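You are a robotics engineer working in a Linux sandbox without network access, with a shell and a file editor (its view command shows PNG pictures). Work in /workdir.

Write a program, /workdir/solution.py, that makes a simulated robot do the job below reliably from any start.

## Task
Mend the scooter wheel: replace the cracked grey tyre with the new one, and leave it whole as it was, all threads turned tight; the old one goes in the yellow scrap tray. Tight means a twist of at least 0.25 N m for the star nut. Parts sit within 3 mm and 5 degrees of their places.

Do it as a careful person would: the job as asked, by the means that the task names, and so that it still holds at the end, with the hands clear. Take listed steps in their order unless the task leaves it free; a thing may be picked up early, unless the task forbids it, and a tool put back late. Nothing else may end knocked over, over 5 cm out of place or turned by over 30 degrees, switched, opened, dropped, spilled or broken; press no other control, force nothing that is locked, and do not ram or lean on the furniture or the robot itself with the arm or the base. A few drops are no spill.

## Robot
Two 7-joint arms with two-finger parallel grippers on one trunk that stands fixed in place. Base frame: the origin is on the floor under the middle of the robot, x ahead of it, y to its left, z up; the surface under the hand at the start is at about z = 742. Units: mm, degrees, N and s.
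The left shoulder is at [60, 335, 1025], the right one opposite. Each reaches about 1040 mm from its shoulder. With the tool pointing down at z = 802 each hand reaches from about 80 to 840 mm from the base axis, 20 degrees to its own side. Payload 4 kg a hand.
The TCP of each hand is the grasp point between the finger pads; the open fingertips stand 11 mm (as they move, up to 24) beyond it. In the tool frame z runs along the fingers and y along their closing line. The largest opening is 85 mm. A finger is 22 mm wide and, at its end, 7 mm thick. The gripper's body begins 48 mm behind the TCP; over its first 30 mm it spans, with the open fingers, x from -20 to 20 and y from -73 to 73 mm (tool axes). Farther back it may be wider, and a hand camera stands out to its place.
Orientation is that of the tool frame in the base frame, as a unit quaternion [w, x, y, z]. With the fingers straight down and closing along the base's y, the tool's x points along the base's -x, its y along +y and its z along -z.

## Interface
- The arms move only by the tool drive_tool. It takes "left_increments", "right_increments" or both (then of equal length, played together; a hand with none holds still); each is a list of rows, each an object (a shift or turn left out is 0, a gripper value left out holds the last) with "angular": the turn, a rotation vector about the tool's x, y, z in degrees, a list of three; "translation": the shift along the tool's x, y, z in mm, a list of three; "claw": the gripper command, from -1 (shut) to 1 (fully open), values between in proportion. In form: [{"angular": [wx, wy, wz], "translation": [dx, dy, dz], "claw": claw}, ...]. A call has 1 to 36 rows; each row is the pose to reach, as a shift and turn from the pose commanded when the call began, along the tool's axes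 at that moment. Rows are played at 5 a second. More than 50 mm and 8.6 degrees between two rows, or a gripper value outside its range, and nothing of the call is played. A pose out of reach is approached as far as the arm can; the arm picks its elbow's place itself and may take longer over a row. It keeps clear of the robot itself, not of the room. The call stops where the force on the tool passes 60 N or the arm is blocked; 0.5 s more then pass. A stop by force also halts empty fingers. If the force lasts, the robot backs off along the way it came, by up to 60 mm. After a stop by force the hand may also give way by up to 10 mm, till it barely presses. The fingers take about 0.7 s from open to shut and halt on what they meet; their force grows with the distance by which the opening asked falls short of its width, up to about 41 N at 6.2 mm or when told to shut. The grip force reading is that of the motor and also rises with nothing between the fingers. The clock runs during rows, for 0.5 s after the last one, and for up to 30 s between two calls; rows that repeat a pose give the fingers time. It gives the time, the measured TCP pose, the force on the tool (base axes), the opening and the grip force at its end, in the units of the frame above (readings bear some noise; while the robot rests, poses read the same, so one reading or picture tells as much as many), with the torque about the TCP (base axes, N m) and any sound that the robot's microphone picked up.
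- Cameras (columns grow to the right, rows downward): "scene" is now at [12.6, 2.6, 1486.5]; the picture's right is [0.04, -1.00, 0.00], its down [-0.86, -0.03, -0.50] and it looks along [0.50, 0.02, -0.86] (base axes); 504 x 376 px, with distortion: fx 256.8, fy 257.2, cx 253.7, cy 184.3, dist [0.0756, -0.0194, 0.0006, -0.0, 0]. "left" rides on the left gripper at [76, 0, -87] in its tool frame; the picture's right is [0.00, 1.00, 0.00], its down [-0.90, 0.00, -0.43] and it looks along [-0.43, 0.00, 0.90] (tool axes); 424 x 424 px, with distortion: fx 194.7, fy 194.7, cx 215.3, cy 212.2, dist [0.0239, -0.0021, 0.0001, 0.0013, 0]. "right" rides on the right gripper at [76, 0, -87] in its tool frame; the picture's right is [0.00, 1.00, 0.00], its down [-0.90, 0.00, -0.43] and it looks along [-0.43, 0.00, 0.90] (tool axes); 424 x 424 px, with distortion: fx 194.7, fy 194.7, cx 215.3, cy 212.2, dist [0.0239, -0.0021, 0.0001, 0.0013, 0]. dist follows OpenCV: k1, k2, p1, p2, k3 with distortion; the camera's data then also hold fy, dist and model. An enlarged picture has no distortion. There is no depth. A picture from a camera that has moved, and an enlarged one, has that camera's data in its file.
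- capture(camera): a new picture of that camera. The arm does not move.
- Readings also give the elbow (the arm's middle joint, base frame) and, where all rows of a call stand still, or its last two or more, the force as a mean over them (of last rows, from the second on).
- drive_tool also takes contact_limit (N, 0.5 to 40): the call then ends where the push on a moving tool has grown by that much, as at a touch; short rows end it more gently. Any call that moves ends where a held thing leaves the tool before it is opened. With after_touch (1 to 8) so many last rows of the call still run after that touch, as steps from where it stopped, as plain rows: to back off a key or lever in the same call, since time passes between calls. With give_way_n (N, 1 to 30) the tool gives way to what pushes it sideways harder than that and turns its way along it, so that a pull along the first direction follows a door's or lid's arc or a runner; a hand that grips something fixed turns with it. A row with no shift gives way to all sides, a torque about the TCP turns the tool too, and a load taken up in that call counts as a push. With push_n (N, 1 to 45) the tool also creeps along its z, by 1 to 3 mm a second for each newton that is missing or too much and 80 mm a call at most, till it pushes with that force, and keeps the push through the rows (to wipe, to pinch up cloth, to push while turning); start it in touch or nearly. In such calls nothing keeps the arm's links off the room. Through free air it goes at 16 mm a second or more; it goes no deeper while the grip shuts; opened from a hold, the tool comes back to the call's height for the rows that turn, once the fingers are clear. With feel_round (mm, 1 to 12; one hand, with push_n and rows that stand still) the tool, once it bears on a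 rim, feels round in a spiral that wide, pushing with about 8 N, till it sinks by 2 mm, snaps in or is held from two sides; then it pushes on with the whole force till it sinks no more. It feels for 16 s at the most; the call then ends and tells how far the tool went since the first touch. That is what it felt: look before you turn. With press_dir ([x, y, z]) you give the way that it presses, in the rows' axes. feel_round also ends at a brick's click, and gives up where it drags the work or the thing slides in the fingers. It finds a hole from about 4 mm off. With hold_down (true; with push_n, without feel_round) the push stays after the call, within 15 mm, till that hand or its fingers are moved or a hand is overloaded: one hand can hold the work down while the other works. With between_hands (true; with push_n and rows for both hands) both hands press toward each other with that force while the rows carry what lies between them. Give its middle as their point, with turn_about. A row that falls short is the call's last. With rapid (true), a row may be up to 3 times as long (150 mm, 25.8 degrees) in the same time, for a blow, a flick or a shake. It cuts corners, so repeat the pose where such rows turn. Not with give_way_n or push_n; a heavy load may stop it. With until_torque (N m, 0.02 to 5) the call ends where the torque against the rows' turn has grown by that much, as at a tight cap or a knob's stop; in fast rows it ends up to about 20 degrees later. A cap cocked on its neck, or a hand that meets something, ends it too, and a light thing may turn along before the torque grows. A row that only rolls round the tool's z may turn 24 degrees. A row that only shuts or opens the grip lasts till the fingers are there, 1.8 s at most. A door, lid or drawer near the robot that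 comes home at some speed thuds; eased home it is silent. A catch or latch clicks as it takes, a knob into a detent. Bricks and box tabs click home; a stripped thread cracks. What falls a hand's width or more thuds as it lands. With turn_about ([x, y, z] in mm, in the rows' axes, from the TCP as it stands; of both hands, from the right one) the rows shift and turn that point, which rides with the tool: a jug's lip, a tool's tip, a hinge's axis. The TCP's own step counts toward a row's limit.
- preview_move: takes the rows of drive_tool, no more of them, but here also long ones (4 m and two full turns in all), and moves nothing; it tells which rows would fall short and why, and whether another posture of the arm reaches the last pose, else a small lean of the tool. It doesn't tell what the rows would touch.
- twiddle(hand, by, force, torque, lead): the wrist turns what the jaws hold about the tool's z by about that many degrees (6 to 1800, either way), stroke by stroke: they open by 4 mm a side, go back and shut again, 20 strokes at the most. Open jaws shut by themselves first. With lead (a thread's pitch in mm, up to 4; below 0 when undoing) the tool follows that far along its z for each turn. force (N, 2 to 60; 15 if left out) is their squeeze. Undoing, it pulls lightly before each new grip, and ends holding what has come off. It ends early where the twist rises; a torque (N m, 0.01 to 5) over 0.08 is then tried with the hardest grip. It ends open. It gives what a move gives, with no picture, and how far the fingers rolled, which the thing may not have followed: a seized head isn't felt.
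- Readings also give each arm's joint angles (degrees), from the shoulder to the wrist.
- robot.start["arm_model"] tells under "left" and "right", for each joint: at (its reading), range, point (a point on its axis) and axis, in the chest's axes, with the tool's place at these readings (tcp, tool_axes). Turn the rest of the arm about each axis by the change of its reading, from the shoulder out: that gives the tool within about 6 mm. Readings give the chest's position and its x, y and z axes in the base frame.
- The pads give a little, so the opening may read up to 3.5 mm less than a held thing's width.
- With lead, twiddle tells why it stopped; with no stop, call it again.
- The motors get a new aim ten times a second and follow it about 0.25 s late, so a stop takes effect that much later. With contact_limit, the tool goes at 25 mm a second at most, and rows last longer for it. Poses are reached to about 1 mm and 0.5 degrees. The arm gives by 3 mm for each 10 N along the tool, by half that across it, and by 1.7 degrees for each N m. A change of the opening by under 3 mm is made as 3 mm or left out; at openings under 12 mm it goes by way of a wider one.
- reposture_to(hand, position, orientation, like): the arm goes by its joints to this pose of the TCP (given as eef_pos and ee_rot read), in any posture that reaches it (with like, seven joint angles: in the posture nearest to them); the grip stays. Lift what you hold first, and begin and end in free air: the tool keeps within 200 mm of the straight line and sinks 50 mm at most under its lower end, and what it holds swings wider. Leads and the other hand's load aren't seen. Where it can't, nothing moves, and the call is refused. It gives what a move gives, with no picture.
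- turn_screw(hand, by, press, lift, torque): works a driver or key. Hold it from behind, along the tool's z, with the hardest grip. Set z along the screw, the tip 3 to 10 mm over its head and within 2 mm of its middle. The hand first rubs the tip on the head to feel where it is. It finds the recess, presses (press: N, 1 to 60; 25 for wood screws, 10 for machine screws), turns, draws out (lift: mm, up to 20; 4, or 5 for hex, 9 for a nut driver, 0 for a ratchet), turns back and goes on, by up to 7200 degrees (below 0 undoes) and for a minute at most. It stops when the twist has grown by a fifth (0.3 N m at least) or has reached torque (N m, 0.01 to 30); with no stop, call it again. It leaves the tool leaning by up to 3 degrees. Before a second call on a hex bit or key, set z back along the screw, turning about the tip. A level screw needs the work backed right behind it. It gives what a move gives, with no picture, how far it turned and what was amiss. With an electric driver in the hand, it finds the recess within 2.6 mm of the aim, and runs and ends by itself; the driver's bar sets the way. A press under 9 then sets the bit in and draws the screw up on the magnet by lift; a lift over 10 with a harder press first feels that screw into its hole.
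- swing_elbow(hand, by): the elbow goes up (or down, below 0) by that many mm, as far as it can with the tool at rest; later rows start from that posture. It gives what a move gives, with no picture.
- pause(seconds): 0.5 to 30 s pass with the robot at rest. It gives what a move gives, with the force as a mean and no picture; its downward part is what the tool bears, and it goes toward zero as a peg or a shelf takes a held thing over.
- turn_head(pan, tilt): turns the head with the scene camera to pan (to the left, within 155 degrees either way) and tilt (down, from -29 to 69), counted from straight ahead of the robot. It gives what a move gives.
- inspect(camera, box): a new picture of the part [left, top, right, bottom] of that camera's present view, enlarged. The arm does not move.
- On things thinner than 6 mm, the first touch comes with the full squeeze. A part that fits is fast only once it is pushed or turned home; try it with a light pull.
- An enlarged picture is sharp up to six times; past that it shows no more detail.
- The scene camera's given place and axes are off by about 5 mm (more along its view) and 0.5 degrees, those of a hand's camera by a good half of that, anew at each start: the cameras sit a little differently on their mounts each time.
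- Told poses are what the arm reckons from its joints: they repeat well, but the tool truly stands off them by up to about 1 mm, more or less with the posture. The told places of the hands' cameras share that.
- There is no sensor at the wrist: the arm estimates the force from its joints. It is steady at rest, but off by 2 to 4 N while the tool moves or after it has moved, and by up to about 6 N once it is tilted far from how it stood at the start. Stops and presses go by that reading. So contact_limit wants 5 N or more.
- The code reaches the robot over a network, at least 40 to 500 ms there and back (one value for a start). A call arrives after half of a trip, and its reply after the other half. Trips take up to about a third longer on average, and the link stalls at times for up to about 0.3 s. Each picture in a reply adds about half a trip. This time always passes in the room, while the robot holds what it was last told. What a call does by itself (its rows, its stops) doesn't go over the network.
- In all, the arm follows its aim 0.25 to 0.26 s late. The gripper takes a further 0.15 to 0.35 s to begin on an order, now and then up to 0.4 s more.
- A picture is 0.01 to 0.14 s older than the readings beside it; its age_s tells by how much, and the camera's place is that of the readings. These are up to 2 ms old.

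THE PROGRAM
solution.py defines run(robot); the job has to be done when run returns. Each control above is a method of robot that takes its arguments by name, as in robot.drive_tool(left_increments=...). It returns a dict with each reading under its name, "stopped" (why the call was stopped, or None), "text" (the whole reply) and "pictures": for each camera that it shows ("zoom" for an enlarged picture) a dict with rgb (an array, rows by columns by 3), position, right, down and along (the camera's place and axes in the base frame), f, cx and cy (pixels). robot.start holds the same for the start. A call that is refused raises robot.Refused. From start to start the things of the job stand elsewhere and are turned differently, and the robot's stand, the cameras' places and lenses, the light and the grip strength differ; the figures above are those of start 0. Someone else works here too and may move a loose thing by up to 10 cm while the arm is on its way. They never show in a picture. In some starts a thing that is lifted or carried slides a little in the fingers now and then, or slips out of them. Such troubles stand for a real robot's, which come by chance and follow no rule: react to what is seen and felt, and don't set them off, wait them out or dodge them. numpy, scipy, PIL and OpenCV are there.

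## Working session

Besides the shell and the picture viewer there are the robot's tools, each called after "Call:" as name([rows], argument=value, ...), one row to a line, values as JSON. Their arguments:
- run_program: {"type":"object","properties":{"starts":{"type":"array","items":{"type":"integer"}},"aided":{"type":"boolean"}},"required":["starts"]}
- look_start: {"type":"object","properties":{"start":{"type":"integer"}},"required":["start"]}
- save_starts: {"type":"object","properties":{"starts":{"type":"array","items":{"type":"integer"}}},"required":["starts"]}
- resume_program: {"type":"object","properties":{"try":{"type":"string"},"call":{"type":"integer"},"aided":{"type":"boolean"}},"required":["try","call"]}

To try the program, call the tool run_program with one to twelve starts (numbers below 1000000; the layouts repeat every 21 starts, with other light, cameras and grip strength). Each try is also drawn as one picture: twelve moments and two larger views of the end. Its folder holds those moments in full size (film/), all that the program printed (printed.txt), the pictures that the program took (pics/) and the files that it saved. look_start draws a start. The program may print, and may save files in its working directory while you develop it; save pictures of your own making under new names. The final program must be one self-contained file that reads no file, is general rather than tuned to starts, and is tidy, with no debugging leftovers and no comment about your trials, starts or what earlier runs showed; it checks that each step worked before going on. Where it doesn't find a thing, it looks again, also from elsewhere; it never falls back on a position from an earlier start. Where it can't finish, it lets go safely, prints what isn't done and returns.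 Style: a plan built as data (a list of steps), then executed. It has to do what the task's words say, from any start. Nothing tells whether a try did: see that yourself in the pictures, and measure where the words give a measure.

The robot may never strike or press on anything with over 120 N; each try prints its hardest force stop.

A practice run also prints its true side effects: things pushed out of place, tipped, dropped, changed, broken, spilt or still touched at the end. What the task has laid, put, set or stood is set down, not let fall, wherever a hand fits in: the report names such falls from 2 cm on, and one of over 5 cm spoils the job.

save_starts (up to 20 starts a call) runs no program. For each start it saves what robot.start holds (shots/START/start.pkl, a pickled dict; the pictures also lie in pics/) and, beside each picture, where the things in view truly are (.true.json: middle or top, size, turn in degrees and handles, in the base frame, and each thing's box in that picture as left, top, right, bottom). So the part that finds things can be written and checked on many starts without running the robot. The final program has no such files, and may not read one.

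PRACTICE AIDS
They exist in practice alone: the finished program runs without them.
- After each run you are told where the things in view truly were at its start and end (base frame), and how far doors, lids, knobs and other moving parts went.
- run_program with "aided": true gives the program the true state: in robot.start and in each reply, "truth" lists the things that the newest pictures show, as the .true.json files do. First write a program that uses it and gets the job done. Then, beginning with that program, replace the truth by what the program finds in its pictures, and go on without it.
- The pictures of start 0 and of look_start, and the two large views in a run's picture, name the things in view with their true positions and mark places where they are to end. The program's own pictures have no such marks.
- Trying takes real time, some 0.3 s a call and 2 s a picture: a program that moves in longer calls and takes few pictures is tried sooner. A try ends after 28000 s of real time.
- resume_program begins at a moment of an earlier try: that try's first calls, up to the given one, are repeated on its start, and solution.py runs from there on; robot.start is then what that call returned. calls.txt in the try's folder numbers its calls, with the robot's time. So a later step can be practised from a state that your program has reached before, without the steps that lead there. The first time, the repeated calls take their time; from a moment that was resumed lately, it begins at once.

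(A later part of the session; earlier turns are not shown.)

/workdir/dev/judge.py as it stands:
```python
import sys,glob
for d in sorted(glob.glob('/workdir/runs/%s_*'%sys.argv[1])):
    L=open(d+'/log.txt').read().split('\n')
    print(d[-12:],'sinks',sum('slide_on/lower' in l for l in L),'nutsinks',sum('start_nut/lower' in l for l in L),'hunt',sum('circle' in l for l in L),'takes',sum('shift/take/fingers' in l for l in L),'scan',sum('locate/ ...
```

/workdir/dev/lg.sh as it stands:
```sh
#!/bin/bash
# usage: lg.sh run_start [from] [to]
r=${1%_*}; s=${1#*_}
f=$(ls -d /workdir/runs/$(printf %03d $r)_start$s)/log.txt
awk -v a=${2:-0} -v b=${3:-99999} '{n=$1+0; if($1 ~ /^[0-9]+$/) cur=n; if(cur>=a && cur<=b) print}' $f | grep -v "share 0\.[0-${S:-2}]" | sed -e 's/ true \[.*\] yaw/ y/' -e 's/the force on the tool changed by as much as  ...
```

Call:
run_program(starts=[334,330,331,332,333,336,337,338,339,340,355,356])

```text
start 334: the program ran to its end; ended at 799 s after 244 calls; force stops 0; side effects: none; picture: runs/039_start334/film.png
truly, at the start (base frame, mm): new tyre middle [592.0, 346.0, 757.0], turned 108.0 degrees; outer rim half middle [709.0, 64.0, 812.0], turned -87.0 degrees; brake disc middle [709.0, 64.0, 843.0], turned -87.0 degrees; star nut middle [709.0, 64.0, 863.0], turned -87.0 degrees; cracked grey tyre middle [709.0, 64.0, 790.0], turned -87.0 degrees; yellow scrap tray top [720.0, -286.0, 739.0], turned 93.0 degrees
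truly, at the end (base frame, mm): new tyre middle [709.0, 64.0, 790.0], turned 85.0 degrees; outer rim half middle [709.0, 64.0, 812.0], turned -87.0 degrees; brake disc middle [709.0, 64.0, 843.0], turned -87.0 degrees; star nut middle [709.0, 64.0, 863.0], turned 34.0 degrees; cracked grey tyre middle [726.0, -285.0, 761.0], turned -113.0 degrees; yellow scrap tray top [720.0, -286.0, 739.0], turned 93.0 degrees

start 330: the program ran to its end; ended at 791 s after 242 calls; force stops 0; side effects: none; picture: runs/039_start330/film.png
truly, at the start (base frame, mm): new tyre middle [621.0, 177.0, 771.0], turned 61.0 degrees; outer rim half middle [694.0, -142.0, 827.0], turned -93.0 degrees; brake disc middle [694.0, -142.0, 857.0], turned -94.0 degrees; star nut middle [694.0, -142.0, 877.0], turned -93.0 degrees; cracked grey tyre middle [694.0, -142.0, 804.0], turned -93.0 degrees; yellow scrap tray top [663.0, -490.0, 753.0], turned 87.0 degrees; yellow scrap tray middle [663.0, -490.0, 764.0], turned -93.0 degrees
truly, at the end (base frame, mm): new tyre middle [695.0, -142.0, 804.0], turned 32.0 degrees; outer rim half middle [694.0, -142.0, 827.0], turned -93.0 degrees; brake disc middle [694.0, -142.0, 857.0], turned -93.0 degrees; star nut middle [694.0, -142.0, 877.0], turned 12.0 degrees; cracked grey tyre middle [666.0, -490.0, 775.0], turned -123.0 degrees; yellow scrap tray top [663.0, -491.0, 753.0], turned 87.0 degrees

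start 331: the program ran to its end; ended at 765 s after 237 calls; force stops 0; side effects: none; picture: runs/039_start331/film.png
truly, at the start (base frame, mm): new tyre middle [694.0, 174.0, 759.0], turned -52.0 degrees; outer rim half middle [718.0, -134.0, 814.0], turned -98.0 degrees; brake disc middle [718.0, -134.0, 845.0], turned -98.0 degrees; star nut middle [718.0, -134.0, 865.0], turned -98.0 degrees; cracked grey tyre middle [718.0, -134.0, 792.0], turned -98.0 degrees; yellow scrap tray top [661.0, -479.0, 741.0], turned 82.0 degrees; yellow scrap tray middle [661.0, -479.0, 752.0], turned -98.0 degrees
truly, at the end (base frame, mm): new tyre middle [718.0, -134.0, 792.0], turned -81.0 degrees; outer rim half middle [718.0, -134.0, 814.0], turned -98.0 degrees; brake disc middle [719.0, -134.0, 845.0], turned -98.0 degrees; star nut middle [718.0, -134.0, 865.0], turned 8.0 degrees; cracked grey tyre middle [664.0, -478.0, 763.0], turned -127.0 degrees; yellow scrap tray top [661.0, -479.0, 741.0], turned 82.0 degrees

start 332: the program ran to its end; ended at 832 s after 271 calls; force stops 0; side effects: none; picture: runs/039_start332/film.png
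truly, at the start (base frame, mm): new tyre middle [511.0, 468.0, 753.0], turned -25.0 degrees; outer rim half middle [697.0, 149.0, 809.0], turned -81.0 degrees; brake disc middle [697.0, 149.0, 839.0], turned -81.0 degrees; star nut middle [697.0, 149.0, 859.0], turned -81.0 degrees; cracked grey tyre middle [697.0, 149.0, 786.0], turned -81.0 degrees; yellow scrap tray top [745.0, -198.0, 735.0], turned 99.0 degrees
truly, at the end (base frame, mm): new tyre middle [698.0, 149.0, 786.0], turned -56.0 degrees; outer rim half middle [698.0, 149.0, 809.0], turned -80.0 degrees; brake disc middle [698.0, 149.0, 839.0], turned -81.0 degrees; star nut middle [697.0, 149.0, 859.0], turned 39.0 degrees; cracked grey tyre middle [748.0, -196.0, 757.0], turned -114.0 degrees; yellow scrap tray top [745.0, -198.0, 735.0], turned 99.0 degrees

start 333: the program ran to its end; ended at 825 s after 260 calls; force stops 0; side effects: none; picture: runs/039_start333/film.png
truly, at the start (base frame, mm): new tyre middle [513.0, 364.0, 759.0], turned 167.0 degrees; outer rim half middle [663.0, -42.0, 814.0], turned -87.0 degrees; brake disc middle [663.0, -42.0, 845.0], turned -87.0 degrees; star nut middle [663.0, -42.0, 865.0], turned -87.0 degrees; cracked grey tyre middle [663.0, -42.0, 792.0], turned -87.0 degrees; yellow scrap tray top [669.0, -392.0, 741.0], turned 93.0 degrees
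truly, at the end (base frame, mm): inner rim half middle [662.0, -43.0, 779.0], turned -87.0 degrees; new tyre middle [662.0, -42.0, 792.0], turned 136.0 degrees; outer rim half middle [663.0, -43.0, 814.0], turned -87.0 degrees; brake disc middle [662.0, -42.0, 845.0], turned -87.0 degrees; star nut middle [663.0, -42.0, 865.0], turned 19.0 degrees; cracked grey tyre middle [669.0, -391.0, 763.0], turned -123.0 degrees; yellow scrap tray top [669.0, -392.0, 741.0], turned 93.0 degrees

start 336: the program ran to its end; ended at 800 s after 248 calls; force stops 0; side effects: none; picture: runs/039_start336/film.png
truly, at the start (base frame, mm): new tyre middle [521.0, 294.0, 764.0], turned -161.0 degrees; outer rim half middle [660.0, 45.0, 820.0], turned -87.0 degrees; brake disc middle [660.0, 45.0, 850.0], turned -87.0 degrees; star nut middle [660.0, 45.0, 870.0], turned -87.0 degrees; cracked grey tyre middle [660.0, 45.0, 797.0], turned -87.0 degrees; yellow scrap tray top [669.0, -305.0, 746.0], turned 93.0 degrees
truly, at the end (base frame, mm): new tyre middle [660.0, 46.0, 797.0], turned 174.0 degrees; outer rim half middle [659.0, 45.0, 820.0], turned -87.0 degrees; brake disc middle [659.0, 45.0, 850.0], turned -87.0 degrees; star nut middle [660.0, 45.0, 870.0], turned 29.0 degrees; cracked grey tyre middle [670.0, -302.0, 768.0], turned -115.0 degrees; yellow scrap tray top [669.0, -305.0, 746.0], turned 93.0 degrees

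start 337: the program ran to its end; ended at 760 s after 237 calls; force stops 0; side effects: none; picture: runs/039_start337/film.png
truly, at the start (base frame, mm): new tyre middle [727.0, 113.0, 768.0], turned -109.0 degrees; outer rim half middle [710.0, -143.0, 823.0], turned -96.0 degrees; brake disc middle [710.0, -143.0, 854.0], turned -96.0 degrees; star nut middle [710.0, -143.0, 874.0], turned -96.0 degrees; cracked grey tyre middle [710.0, -143.0, 801.0], turned -96.0 degrees; yellow scrap tray top [662.0, -490.0, 750.0], turned 84.0 degrees; yellow scrap tray middle [662.0, -490.0, 761.0], turned -96.0 degrees
truly, at the end (base frame, mm): new tyre middle [710.0, -143.0, 801.0], turned -120.0 degrees; outer rim half middle [711.0, -143.0, 823.0], turned -96.0 degrees; brake disc middle [710.0, -143.0, 854.0], turned -96.0 degrees; star nut middle [710.0, -143.0, 874.0], turned 19.0 degrees; cracked grey tyre middle [664.0, -489.0, 772.0], turned -126.0 degrees; yellow scrap tray top [662.0, -490.0, 750.0], turned 84.0 degrees

start 338: the program ran to its end; ended at 788 s after 234 calls; force stops 0; side effects: none; picture: runs/039_start338/film.png
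truly, at the start (base frame, mm): new tyre middle [509.0, 434.0, 766.0], turned 106.0 degrees; outer rim half middle [665.0, 174.0, 822.0], turned -85.0 degrees; brake disc middle [665.0, 174.0, 852.0], turned -85.0 degrees; star nut middle [665.0, 174.0, 872.0], turned -85.0 degrees; cracked grey tyre middle [665.0, 174.0, 799.0], turned -85.0 degrees; yellow scrap tray top [685.0, -175.0, 748.0], turned 95.0 degrees
truly, at the end (base frame, mm): new tyre middle [665.0, 174.0, 799.0], turned 76.0 degrees; outer rim half middle [665.0, 174.0, 822.0], turned -85.0 degrees; brake disc middle [665.0, 174.0, 852.0], turned -85.0 degrees; star nut middle [665.0, 174.0, 872.0], turned -138.0 degrees; cracked grey tyre middle [683.0, -173.0, 770.0], turned -109.0 degrees; yellow scrap tray top [685.0, -175.0, 748.0], turned 95.0 degrees

start 339: the program ran to its end; ended at 825 s after 268 calls; force stops 0; side effects: none; picture: runs/039_start339/film.png
truly, at the start (base frame, mm): new tyre middle [552.0, 428.0, 762.0], turned -150.0 degrees; outer rim half middle [717.0, 186.0, 818.0], turned -81.0 degrees; brake disc middle [717.0, 186.0, 849.0], turned -81.0 degrees; star nut middle [717.0, 186.0, 869.0], turned -81.0 degrees; cracked grey tyre middle [717.0, 186.0, 795.0], turned -81.0 degrees; yellow scrap tray top [761.0, -162.0, 745.0], turned 99.0 degrees
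truly, at the end (base frame, mm): new tyre middle [717.0, 187.0, 795.0], turned -177.0 degrees; outer rim half middle [717.0, 186.0, 818.0], turned -81.0 degrees; brake disc middle [717.0, 186.0, 849.0], turned -81.0 degrees; star nut middle [717.0, 186.0, 869.0], turned 45.0 degrees; cracked grey tyre middle [762.0, -163.0, 766.0], turned -112.0 degrees; yellow scrap tray top [761.0, -162.0, 745.0], turned 99.0 degrees

start 340: the program ran to its end; ended at 788 s after 245 calls; force stops 0; side effects: none; picture: runs/039_start340/film.png
truly, at the start (base frame, mm): new tyre middle [635.0, 404.0, 771.0], turned -33.0 degrees; outer rim half middle [664.0, 27.0, 826.0], turned -88.0 degrees; brake disc middle [664.0, 27.0, 857.0], turned -88.0 degrees; star nut middle [664.0, 27.0, 877.0], turned -88.0 degrees; cracked grey tyre middle [664.0, 27.0, 804.0], turned -88.0 degrees; yellow scrap tray top [663.0, -324.0, 753.0], turned 92.0 degrees
truly, at the end (base frame, mm): new tyre middle [663.0, 27.0, 804.0], turned -59.0 degrees; outer rim half middle [663.0, 27.0, 826.0], turned -88.0 degrees; brake disc middle [664.0, 27.0, 857.0], turned -89.0 degrees; star nut middle [664.0, 27.0, 877.0], turned 27.0 degrees; cracked grey tyre middle [655.0, -318.0, 775.0], turned -117.0 degrees; yellow scrap tray top [663.0, -324.0, 753.0], turned 92.0 degrees

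start 355: the program ran to its end; ended at 860 s after 256 calls; force stops 0; side effects: none; picture: runs/039_start355/film.png
truly, at the start (base frame, mm): new tyre middle [592.0, 346.0, 757.0], turned 108.0 degrees; outer rim half middle [709.0, 65.0, 812.0], turned -86.0 degrees; brake disc middle [709.0, 65.0, 843.0], turned -87.0 degrees; star nut middle [709.0, 65.0, 863.0], turned -86.0 degrees; cracked grey tyre middle [709.0, 65.0, 790.0], turned -86.0 degrees; yellow scrap tray top [721.0, -285.0, 739.0], turned 94.0 degrees
truly, at the end (base frame, mm): new tyre middle [710.0, 65.0, 790.0], turned 85.0 degrees; outer rim half middle [709.0, 64.0, 812.0], turned -86.0 degrees; brake disc middle [709.0, 65.0, 843.0], turned -87.0 degrees; star nut middle [709.0, 65.0, 863.0], turned 31.0 degrees; cracked grey tyre middle [722.0, -286.0, 761.0], turned -113.0 degrees; yellow scrap tray top [721.0, -285.0, 739.0], turned 94.0 degrees
@209 trouble (refit the star nut and turn it tight): the star nut has moved

start 356: the program ran to its end; ended at 978 s after 288 calls; force stops 0; side effects: none; picture: runs/039_start356/film.png
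truly, at the start (base frame, mm): new tyre middle [616.0, 315.0, 755.0], turned -84.0 degrees; outer rim half middle [712.0, 74.0, 811.0], turned -88.0 degrees; brake disc middle [712.0, 74.0, 841.0], turned -88.0 degrees; star nut middle [712.0, 74.0, 861.0], turned -88.0 degrees; cracked grey tyre middle [712.0, 74.0, 788.0], turned -88.0 degrees; yellow scrap tray top [716.0, -276.0, 737.0], turned 92.0 degrees
truly, at the end (base frame, mm): inner rim half middle [712.0, 74.0, 776.0], turned -83.0 degrees; new tyre middle [713.0, 74.0, 788.0], turned -135.0 degrees; outer rim half middle [712.0, 73.0, 811.0], turned -88.0 degrees; brake disc middle [712.0, 74.0, 841.0], turned -88.0 degrees; star nut middle [712.0, 74.0, 861.0], turned 35.0 degrees; cracked grey tyre middle [714.0, -275.0, 759.0], turned -112.0 degrees; yellow scrap tray top [716.0, -276.0, 737.0], turned 92.0 degrees
@146 trouble (fit the new tyre): stopped in row 16 (left hand): the held thing left the tool; the commanded pose is
```

```bash
cd /workdir/dev && python judge.py 039 | cut -c1-56; for d in ../runs/039_*; do grep -h "ease_off" $d/log.txt | head -4 | sed -E 's/.* F (\[[^]]*\]).*J347 [-0-9 ]*(stopped)?.*/\1\2/' | tr -d ',' | tr '\n' ' '; echo; done; S=6 W=150 ./lg.sh 39_356 145 175 | grep -v "^  .*rummage" | cut -c1-130
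```

```text
039_start330 sinks 13 nutsinks 1 hunt 0 takes 7 scan 0 ]
039_start331 sinks 9 nutsinks 1 hunt 0 takes 7 scan 0 ] 
039_start332 sinks 9 nutsinks 1 hunt 0 takes 8 scan 0 0.
039_start333 sinks 9 nutsinks 1 hunt 0 takes 7 scan 0 ] 
039_start334 sinks 9 nutsinks 1 hunt 0 takes 7 scan 0 0.
039_start336 sinks 9 nutsinks 1 hunt 0 takes 7 scan 0 ] 
039_start337 sinks 9 nutsinks 1 hunt 0 takes 7 scan 0 0.
039_start338 sinks 9 nutsinks 1 hunt 0 takes 7 scan 0 ] 
039_start339 sinks 9 nutsinks 1 hunt 0 takes 8 scan 0 ] 
039_start340 sinks 9 nutsinks 1 hunt 0 takes 7 scan 1 ] 
039_start355 sinks 9 nutsinks 1 hunt 0 takes 7 scan 2 0.
039_start356 sinks 17 nutsinks 1 hunt 6 takes 8 scan 9 0
[-1.1 -1.2 -3.8] [-4.6 -3.0 -4.3] [-1.3 -1.2 -2.7] [-0.8 1.6 -2.3] 
[-1.4 -3.5 -4.2] [-4.4 -2.9 -6.0] [0.2 -1.6 -3.7] [-1.8 -3.0 -3.2] 
[-0.8 -1.8 -7.3] [-2.9 -0.4 -7.0] [0.4 -0.6 -4.4] [0.8 -0.4 -4.8] 
[-1.7 0.5 -5.2] [-3.8 -1.9 -7.7] [0.0 1.6 -5.4] [-0.1 1.6 -5.1] 
[-1.8 -2.8 -5.9] [-4.1 -5.8 -5.8] [-0.9 -2.0 -3.0] [-1.1 -2.1 -4.6] 
[-1.6 -1.5 -4.1] [-2.1 -2.0 -6.4] [-0.8 -0.8 -4.2] [-0.6 -0.2 -3.5] 
[-3.3 -0.8 -5.4] [-4.5 0.1 -6.5] [0.4 -0.4 -4.6] [0.4 0.8 -4.5] 
[-1.3 1.3 -3.8] [-5.7 3.0 -5.3] [0.2 -0.2 -3.2] [0.7 -0.8 -4.5] 
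[-5.4 -0.8 -5.3] [-5.0 0.0 -4.8] [0.6 -0.1 -3.2] [0.1 -1.9 -3.0] 
[-2.1 -3.3 -3.5] [-3.8 -3.8 -5.2] [-0.3 0.5 -3.5] [-0.3 -0.4 -3.7] 
[-1.9 -0.9 -5.5] [-3.0 -1.2 -7.2] [0.3 0.0 -5.6] [0.7 0.1 -3.9] 
[-3.9 -3.5 -4.0] [-4.4 -4.9 -7.6] [-0.2 -1.5 -4.5] [-0.1 -2.3 -5.3] 
    145 take/check_hold/glance new tyre [618.24 315.56 737.31] yaw -0.2 tilt 4.2 share 0.82 
146 t520 slide_on/line_up/travel l [618.6 126.7 939.0] yaw -109.3 tilt 3.7 F [2.0 1.1 1.3] Tz -0.07 w 0.0 g 21.0 J347 -24 55 80 st
##### trouble (fit the new tyre): stopped in row 16: the held thing left the tool; the commanded pose is now the measured one
147 t522 recover/let_go/fingers l [618.8 126.7 938.9] yaw -109.2 tilt 3.6 F [1.5 1.1 0.8] Tz -0.1 w 43.2 g 0.0 J347 -24 55 80
148 t524 recover/let_go/move l [620.0 126.6 969.4] yaw -109.2 tilt 3.6 F [0.9 0.0 0.4] Tz -0.14 w 43.2 g 0.0 J347 -25 50 80
149 t526 locate/hover/travel l [693.2 100.9 940.2] yaw -110.0 tilt 0.4 F [0.2 -1.5 -2.3] Tz 0.0 w 43.2 g 0.0 J347 -22 29 84
150 t527 shift/locate/fingers l [693.1 100.8 940.4] yaw -110.0 tilt 0.4 F [0.1 -1.5 -2.2] Tz -0.01 w 85.3 g 0.0 J347 -22 29 84
158 t537 circle/hover/travel l [659.4 72.5 926.7] yaw -153.0 tilt 0.2 F [0.9 -1.1 -1.2] Tz -0.12 w 85.3 g 0.0 J347 -29 42 120
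160 t543 circle/hover/travel l [702.3 97.7 926.0] yaw -20.3 tilt 0.3 F [1.9 -1.8 -2.1] Tz -0.16 w 85.3 g 0.0 J347 -7 26 -1
162 t549 circle/hover/travel l [685.5 144.6 926.2] yaw 113.4 tilt 0.4 F [0.5 -1.4 -0.3] Tz 0.06 w 85.3 g 0.1 J347 15 44 -124
164 t581 circle/hover/travel l [671.8 150.5 976.9] yaw 113.9 tilt 0.2 F [1.1 -0.8 -2.2] Tz -0.19 w 85.3 g 0.1 J347 15 41 -125
166 t587 circle/hover/travel l [679.6 106.9 977.6] yaw -19.5 tilt 0.5 F [0.6 0.0 -1.5] Tz -0.04 w 85.3 g 0.0 J347 -6 30 -2
168 t593 circle/hover/travel l [646.4 78.8 978.1] yaw -153.6 tilt 0.4 F [0.3 -1.8 0.2] Tz -0.25 w 85.3 g 0.1 J347 -30 39 121
170 t600 take/straddle/fingers l [646.4 78.9 978.2] yaw -153.6 tilt 0.4 F [0.3 -1.9 0.2] Tz -0.25 w 55.1 g 0.1 J347 -30 39 121
171 t605 take/straddle/travel l [587.8 93.3 839.4] yaw -74.1 tilt 26.5 F [1.1 -1.6 -1.3] Tz -0.01 w 55.1 g 0.1 J347 -23 101 59
    172 take/straddle/glance new tyre [697.61  92.79 774.53] yaw 60.5 tilt 26.0 share 0.87 
173 t608 take/straddle/sink l [599.8 79.3 804.9] yaw -74.2 tilt 26.1 F [0.5 -1.5 -1.3] Tz -0.08 w 55.1 g 0.1 J347 -21 99 58
    174 take/straddle/glance new tyre [697.07  93.53 774.68] yaw 60.5 tilt 25.9 share 0.91 
175 t610 take/straddle/sink l [599.0 80.8 805.1] yaw -74.2 tilt 26.1 F [0.5 -1.4 -1.5] Tz -0.09 w 55.1 g 0.0 J347 -21 99 58
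```

```bash
cd /workdir/dev && cat build.py && python build.py final && wc /workdir/solution.py && sed -n 1,420p /workdir/solution.py
```

```text
import glob,sys,base64,zlib
s='\n\n\n'.join(open(f).read().strip() for f in sorted(glob.glob('/workdir/dev/p[0-9]_*.py')))+'\n'
a=sys.argv[1:]
if a[:1]!=['final']:
    s+=open('/workdir/dev/harness.py').read()
    if a[:1]==['resume']:
        f=glob.glob('/workdir/runs/%03d_start%s/state_%04d.pkl'%(int(a[1].split('_')[0]),a[1].split('_')[1],int(a[2])))[0]
        s+='RESUME=%r\nPLAN=PLAN[%s]\n'%(base64.b64encode(zlib.compress(open(f,'rb').read())),a[3]); a=a[4:]
    for f in a: s+=open(f).read()
open('/workdir/solution.py','w').write(s); compile(s,'solution.py','exec')
 1683  9426 78048 /workdir/solution.py
"""Change the tyre of a scooter wheel that is stacked on an upright axle.

Units are mm, degrees and N, in the robot's base frame. A part's own frame has its origin in
the middle of its underside and z along its bore.
"""
from collections import namedtuple
from contextlib import suppress
from dataclasses import dataclass
from functools import partial
from itertools import combinations, product
from operator import itemgetter

import cv2
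import numpy as np
from scipy import ndimage
from scipy.spatial.transform import Rotation

UP = np.array([0.0, 0.0, 1.0])
norm = np.linalg.norm


class Trouble(Exception):
    """A step did not come out as it should."""


# ---------------------------------------------------------------- geometry

def turn(vector):
    return Rotation.from_rotvec(vector, degrees=True).as_matrix()


def turn_vector(matrix):
    return Rotation.from_matrix(matrix).as_rotvec(degrees=True)


def heading(angle):
    a = np.radians(angle)
    return np.stack([np.cos(a), np.sin(a), np.zeros_like(a)], -1)


def bearing(vector):
    return float(np.degrees(np.arctan2(vector[1], vector[0])))


def wrap(angle, period=360.0):
    return (angle + period / 2) % period - period / 2


def at_height(point, z):
    return np.array([point[0], point[1], z], float)


def apart(a, b):
    """Level distance between points."""
    return norm(np.asarray(a)[..., :2] - np.asarray(b)[..., :2], axis=-1)


def shortfall(value, wanted):
    return np.maximum(wanted - value, 0)


def peak_of(values):
    return np.unravel_index(values.argmax(), values.shape)


class Pose:
    def __init__(self, p, R=None):
        self.p = np.array(p, float)
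        self.R = np.eye(3) if R is None else R

    def __matmul__(self, other):
        return Pose(self.p + self.R @ other.p, self.R @ other.R)

    def __call__(self, points):
        return np.asarray(points, float) @ self.R.T + self.p

    def inverse(self):
        return Pose(-self.R.T @ self.p, self.R.T)

    def shifted(self, by):
        return Pose(self.p + by, self.R)

    def nudged(self, by):
        """Shifted by by[:3] and turned by by[3:6], both in the outer axes."""
        return Pose(self.p + by[:3], turn(by[3:6]) @ self.R)

    @property
    def yaw(self):
        return bearing(self.R[:, 0])

    @property
    def tilt(self):
        return float(np.degrees(np.arccos(np.clip(self.R[2, 2], -1, 1))))


def level(p, yaw=0.0):
    return Pose(p, turn(yaw * UP))


def tipped(angle):
    """A turn about the y axis, which in a tool is the fingers' closing line."""
    return Pose(np.zeros(3), turn([0, angle, 0]))


def fingers_down(p, yaw):
    """A tool pose that points down, with its camera standing out toward yaw."""
    return Pose(p, turn(yaw * UP) @ np.diag([1.0, -1.0, -1.0]))


# ---------------------------------------------------------------- the parts

# Points on a part's edges. Bulge holds the half axes of a rounded profile, whose outline depends
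# on the viewpoint; line marks a thin bright stripe instead of a step.
Edges = namedtuple("Edges", "points normals bulge line")


def curve(points, normals, bulge=(0.0, 0.0), line=False):
    n = len(points)
    return Edges(points, np.broadcast_to(normals, (n, 3)), np.tile(bulge, (n, 1)), np.full(n, line))


def joined(*curves):
    return Edges(*(np.concatenate(column) for column in zip(*curves)))


def ring(radius, z, count, centre=0.0, **kind):
    out = heading(np.arange(count) * 360 / count)
    return curve(centre + radius * out + z * UP, out, **kind)


def straight(angle, start, end, side, z, count):
    along, across = heading(angle), heading(angle + 90)
    return curve(np.linspace(start, end, count)[:, None] * along + side * across + z * UP, across)


def star(z):
    def outline(angle):
        radius = np.interp(abs(wrap(angle, 60)), [0, 10, 20, 30], [23.0, 21.8, 19.5, 18.3])
        return radius[:, None] * heading(angle)

    angles = np.arange(2.5, 360, 5)
    out = np.cross(outline(angles + 0.5) - outline(angles - 0.5), UP)
    return curve(outline(angles) + z * UP, out / norm(out, axis=1)[:, None])


def redness(rgb, ground):
    r, g, b = np.moveaxis(rgb, -1, 0)
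    return np.clip(((r - g - np.maximum(g - b, 0)) / (r + 10) - 0.15) / 0.2, 0, 1)


def yellowness(rgb):
    r, g, b = np.moveaxis(rgb, -1, 0)
    return (1 - (b + 8) / (np.minimum(r, g) + 8)) * (g > 0.45 * r)


def warmth(rgb):
    return np.log((rgb[..., :2].mean(-1) + 5) / (rgb[..., 2] + 5))


def greyness(rgb, ground):
    return np.clip((warmth(ground) - warmth(rgb)) / 0.15, 0, 1)


def darkness(rgb, ground):
    dark = np.clip((0.7 - rgb[..., :2].sum(-1) / ground[:2].sum()) / 0.3, 0, 1)
    return dark * np.clip(1 + (warmth(ground) - warmth(rgb)) / 0.25, 0, 1) * (1 - redness(rgb, ground))


@dataclass(eq=False)
class Part:
    name: str
    radius: float
    height: float
    edges: Edges
    body: list                 # solid rings that hide edges: (inner, outer, low, high)
    circles: list = None       # (radius, z) of the circles that it is searched by
    colour: tuple = None       # (test, inner, outer, z) of a ring that has its typical colour
    sure: float = 0.55         # the agreement with a picture from which it counts as seen
    symmetry: float = 0.0      # the turn after which it looks the same; 0 if it is round
    seat: float = 0.0          # its underside above the table, when it is on the axle
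    grip_width: float = 0.0
    grip_height: float = 0.0   # the TCP above its underside
    grip_radius: float = 0.0   # 0 for a grip across the hub, else the middle of the wall
    grip_turns: tuple = (0, 1)  # the first turn at which a grip sits best, and the step to the next

    def outline(self):
        return np.vstack([ring(outer, z, 24).points for _, outer, *ends in self.body for z in ends])


NUT = Part(
    "star nut", 23, 24, joined(star(24), star(8), ring(6.2, 24, 32), ring(6.2, 0, 24), ring(14, 0, 40)),
    [(6.2, 19.5, 8, 24), (6.2, 14, 0, 8)], [(6.2, 24)], (darkness, 8, 18, 17),
    sure=0.73, symmetry=60, seat=116, grip_width=43, grip_height=25, grip_turns=(0, 60))
DISC = Part(
    "brake disc", 60, 16,
    joined(ring(60, 2, 90), ring(16.9, 15, 32), ring(6.45, 16, 16),
           *(ring(8.8, 2, 16, 34 * heading(a)) for a in range(0, 360, 60))),
    [(6.5, 60, 0, 2), (6.5, 17, 2, 15)], [(60, 2), (16.9, 15)], (darkness, 8, 16, 10),
    symmetry=60, seat=100, grip_width=33, grip_height=27.5, grip_turns=(15, 30))
RIM = Part(
    "outer rim half", 88, 45,
    joined(ring(87.9, 24.8, 140), ring(6.4, 45, 24), ring(19.3, 44.8, 24),
           *(straight(a, 30, 68, side, 25.3, 6) for a in range(0, 360, 60) for side in (-3.6, 3.6))),
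    [(6.5, 75, 0, 22), (6.5, 88, 22, 25), (6.5, 20, 25, 44)], [(88, 25), (6.4, 45)],
    (redness, 64, 85, 25), symmetry=60, seat=55, grip_width=39, grip_height=54, grip_turns=(15, 30))
TYRE_BORE = joined(ring(77.4, 41.8, 90), ring(77.5, 2.3, 60))
TYRE_WALL = (77.6, 99, 2.3, 41.8)
OLD_TYRE = Part(
    "cracked grey tyre", 105.5, 44, joined(TYRE_BORE, ring(100.7, 22, 120, bulge=(4.8, 16.4))),
    [TYRE_WALL, (99, 104, 17, 27)], [(77.4, 41.8), (104, 32)], (greyness, 81, 98, 44),
    seat=33.3, grip_width=27, grip_height=49, grip_radius=90.3)
NEW_TYRE = Part(
    "new tyre", 108, 44, joined(TYRE_BORE, ring(92.5, 44.1, 200, line=True)),
    [TYRE_WALL, (99, 107, 10, 34)], [(77.4, 41.8), (92.5, 44.1)], (darkness, 80, 102, 28),
    seat=33.3, grip_width=29, grip_height=48.5, grip_radius=91.6)
WHEEL = Part(
    "wheel", 105.5, 140,
    joined(ring(60, 102, 90), ring(87.9, 79.8, 120), ring(100.7, 55.3, 120, bulge=(4.8, 16.4))),
    [(0, 22, 102, 140), (0, 60, 100, 102), (0, 87, 75, 79), (0, 99, 35.6, 75), (99, 104, 50, 60)],
    [(88, 79.8), (60, 102)], (redness, 64, 85, 80))
INNER_RIM = Part("inner rim half", 88, 25, None, [(6.5, 88, 0, 3), (6.5, 76, 3, 24)], seat=30.3)
STAND = Part("stand", 115, 128, None, [(0, 90, 0, 12), (0, 6, 12, 128)])
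TRAY = Part("yellow scrap tray", 184, 30, None, [(0, 175, 0, 28)])

TRAY_SIDE = 260.0
TRAY_FLOOR = 4.0
DISC_PLATE = 2.0
PITCH = 1.75
NUT_OVERTURNED = Pose(32 * UP, turn([180, 0, 0]))  # its star stays in the same place


# ---------------------------------------------------------------- seeing

def finger_length(width):
    """How far the fingertips stand beyond the TCP."""
    return float(np.interp(width, [0, 28, 44, 55, 65, 85], [24.4, 24.2, 22.4, 20.3, 18.1, 11.5]))


def gripper_blocks(width):
    """Corners of convex blocks, in the tool frame, that enclose the fingers and their links."""
    gap, tip = width / 2 - 0.5, finger_length(width)
    for side in (-1, 1):
        pad = [(12.5, gap, tip + 1), (12.5, gap + 9, tip + 1), (12.5, gap, tip - 39),
               (12.5, gap + 13, tip - 39)]
        link = [(15, gap + 4, tip - 36), (15, gap + 27, tip - 40), (21, gap + 3, tip - 50),
                (21, 8, -75), (15, 73, -75)]
        for block in (pad, link):
            yield np.array([(s * x, side * y, z) for x, y, z in block for s in (-1, 1)])
    yield np.array([(x, y, z) for x in (-21, 21) for y in (-35, 35) for z in (-52, -85)])


class View:
    """A picture with its camera, whose told pose is corrected by the mount error."""

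    def __init__(self, picture, mount, ground, tool=None, width=85.0):
        self.rgb = np.asarray(picture["rgb"], np.float32)
        self.soft = cv2.GaussianBlur(16 * np.sqrt(self.rgb + 10), (0, 0), 1.0)
        self.grain = np.median(norm(np.gradient(self.soft, axis=1), axis=2))
        axes = np.column_stack([picture[key] for key in ("right", "down", "along")])
        self.told = Pose(picture["position"], Rotation.from_matrix(axes).as_matrix())
        self.focal = np.array([picture["f"], picture.get("fy", picture["f"])])
        self.centre = np.array([picture["cx"], picture["cy"]])
        self.lens = picture.get("dist", np.zeros(5))
        self.size = np.array(self.rgb.shape[1::-1])
        self.ground, self.tool, self.width = ground, tool, width
        self.set_mount(mount)

    def mounted(self, mount):
        return self.told @ Pose(mount[:3], turn(mount[3:]))

    def set_mount(self, mount):
        self.camera = self.mounted(mount)
        self.clear = np.ones(self.rgb.shape[:2], np.uint8)
        if self.tool is not None:
            for block in gripper_blocks(self.width):
                self.hide(self.tool(block))

    def hide(self, corners):
        hull = cv2.convexHull(np.clip(self.project(corners), -2e4, 2e4).astype(np.int32))
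        cv2.fillConvexPoly(self.clear, hull, 0)

    def project(self, points, camera=None):
        camera = camera or self.camera
        local = (points - camera.p) @ camera.R
        depth = np.maximum(local[..., 2], 1.0)
        x, y = local[..., 0] / depth, local[..., 1] / depth
        k1, k2, p1, p2, k3 = self.lens
        r2 = np.minimum(x * x + y * y, 3.0)
        gain = 1 + r2 * (k1 + r2 * (k2 + r2 * k3)) + np.clip(2 * (p1 * y + p2 * x), -0.02, 0.02)
        return np.stack([x * gain + p2 * r2, y * gain + p1 * r2], -1) * self.focal + self.centre

    def shows(self, pixels):
        inside = ((pixels > 2) & (pixels < self.size - 3)).all(-1)
        index = np.clip(pixels, 0, self.size - 1).astype(int)
        return inside & (self.clear[index[..., 1], index[..., 0]] > 0)

    def from_above(self, grid, z):
        """The picture's colours on a level plane, and where they are valid."""
        pixels = self.project(grid + z * UP)
        middle = len(grid) // 2
        shrink = norm(pixels[middle, middle] - pixels[middle + 1, middle + 1]) / 1.4
        smooth = cv2.GaussianBlur(self.rgb, (0, 0), float(np.clip(0.4 * shrink, 0.3, 4)))
        return sample(smooth, pixels), self.shows(pixels)


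def sample(image, pixels):
    pixels = np.clip(pixels, -2e4, 2e4).astype(np.float32)
    return cv2.remap(image, pixels[..., 0], pixels[..., 1], cv2.INTER_LINEAR,
                     borderMode=cv2.BORDER_REPLICATE)


def level_grid(centre, half, cell):
    steps = np.arange(-round(half / cell), round(half / cell) + 1) * cell
    x, y = np.meshgrid(centre[0] + steps, centre[1] + steps)
    return np.stack([x, y, np.zeros_like(x)], -1)


def visible_edges(part, eye):
    """The edges of a part that it does not hide itself, from an eye in its own frame."""
    edges = part.edges
    sight = eye - edges.points
    facing = np.stack([abs(sight[:, 2]), -(sight * edges.normals).sum(1) * np.sign(sight[:, 2])], 1)
    swell = edges.bulge ** 2 * facing / (norm(edges.bulge * facing, axis=1)[:, None] + 1e-9)
    points = edges.points + swell[:, :1] * edges.normals + swell[:, 1:] * UP
    sight = eye - points
    sight /= norm(sight, axis=1)[:, None]
    rays = points[:, None] + sight[:, None] * np.arange(1.5, 70, 1.0)[:, None]
    r, z = norm(rays[..., :2], axis=-1), rays[..., 2]
    seen = np.ones(len(points), bool)
    for inner, outer, low, high in part.body:
        seen &= ~((r > inner) & (r < outer) & (z > low) & (z < high)).any(1)
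    return Edges(points[seen], edges.normals[seen], edges.bulge[seen], edges.line[seen])


Matches = namedtuple("Matches", "points pixels across scale found line")


def match_edges(view, part, pose, reach):
    """Search the picture up to reach mm to either side of each edge of the model."""
    edges = visible_edges(part, pose.inverse()(view.camera.p))
    world = pose(edges.points)
    pixels = view.project(world)
    shown = view.shows(pixels)
    if shown.sum() < 12:
        return None
    points, normals, line = edges.points[shown], edges.normals[shown], edges.line[shown]
    pixels = pixels[shown]
    along = view.project(pose(points + 0.1 * np.cross(UP, normals))) - pixels
    along /= norm(along, axis=1)[:, None] + 1e-12
    across = along[:, ::-1] * [1, -1]
    scale = view.focal[0] / np.maximum((world[shown] - view.camera.p) @ view.camera.R[:, 2], 30)
    span = np.maximum(reach * scale, 2.0)
    limit = np.ceil(span.max() + 3 + 2 * scale.max() * line.any())
    offsets = np.arange(-limit, limit + 0.1, 0.5)
    spots = pixels[:, None] + across[:, None] * offsets[:, None]
    profile = sum(sample(view.soft, spots + s * along[:, None]) for s in (-2, 0, 2)) / 3
    strength = 2 * norm(ndimage.gaussian_filter1d(profile, 1.2, 1, order=1, mode="nearest"), axis=2)
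    if line.any():
        flank = int(max(4, 5 * np.median(scale[line])))
        light = ndimage.gaussian_filter1d(profile[line][..., :2].sum(2), flank / 3.5, 1, mode="nearest")
        padded = np.pad(light, ((0, 0), (flank, flank)), mode="edge")
        strength[line] = 0.3 * (light - np.maximum(padded[:, :-2 * flank], padded[:, 2 * flank:]))
    peak = (strength >= np.roll(strength, 1, 1)) & (strength > np.roll(strength, -1, 1))
    peak &= (strength > max(2.0, 2.2 * view.grain)) & (abs(offsets) <= span[:, None])
    merit = peak * np.sqrt(np.clip(strength, 0, 25)) * np.exp(-0.7 * (offsets / span[:, None]) ** 2)
    rows, best = np.arange(len(points)), np.clip(merit.argmax(1), 1, len(offsets) - 2)
    before, top, after = (strength[rows, best + k] for k in (-1, 0, 1))
    fine = np.clip((after - before) / (4 * top - 2 * before - 2 * after + 1e-9), -0.5, 0.5)
    pixels = pixels + across * (offsets[best] + 0.5 * fine)[:, None]
    return Matches(points, pixels, across, scale, merit.max(1) > 0, line)


def misfit(view, matches, pose, camera=None):
    """How far each edge that was found lies from the model, in pixels."""
    return ((view.project(pose(matches.points), camera) - matches.pixels) * matches.across).sum(1)


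def agreement(view, part, pose, within=0.6):
    """The share of the part's edges in view that the picture bears out."""
    matches = match_edges(view, part, pose, 1.5 * within)
    if matches is None:
        return 0.0
    good = matches.found & (abs(misfit(view, matches, pose)) < np.maximum(within * matches.scale, 1))
    return good.sum() / max(len(good), 0.25 * len(part.edges.points))


# How far a fit may stray from its first guess: x, y, z and the turns about them.
RESTING = np.array([30, 30, 0.5, 0.1, 0.1, 20])
LEVEL = np.array([30, 30, 15, 0.1, 0.1, 20])
FREE = np.array([30, 30, 15, 12, 12, 20])
MOUNT_SPREAD = np.array([3, 3, 5, 0.3, 0.3, 0.3])


def fit(views, part, guess, spread, reaches=(5, 4, 3, 2, 1.2, 0.8), mount=None):
    """Fit the part's pose to its edges; given a camera's mount error, refine that as well."""
    spread = np.array(spread, float)
    spread[5] = spread[5] if part.symmetry else 0.1
    x = np.zeros(6)
    if mount is not None:
        x, spread = np.r_[x, mount], np.r_[spread, MOUNT_SPREAD]
    for reach in reaches:
        pairs = [(view, match_edges(view, part, guess.nudged(x), reach)) for view in views]
        pairs = [(view, matches) for view, matches in pairs if matches is not None]
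        if not pairs:
            break

        def errors(trial):
            pose = guess.nudged(trial)
            return np.concatenate([
                (misfit(view, m, pose, None if mount is None else view.mounted(trial[6:]))
                 / np.maximum(0.3 * reach * m.scale, 0.5))[m.found] for view, m in pairs])

        for _ in range(3):
            error = errors(x)
            slope = np.column_stack([(errors(x + d) - error) / 0.01 for d in 0.01 * np.eye(len(x))])
            weighted = slope.T * 0.3 / (1 + error ** 2)
            x = x - np.linalg.solve(weighted @ slope + np.diag(spread ** -2),
                                    weighted @ error + x / spread ** 2)
        if mount is not None:
            for view in views:
```

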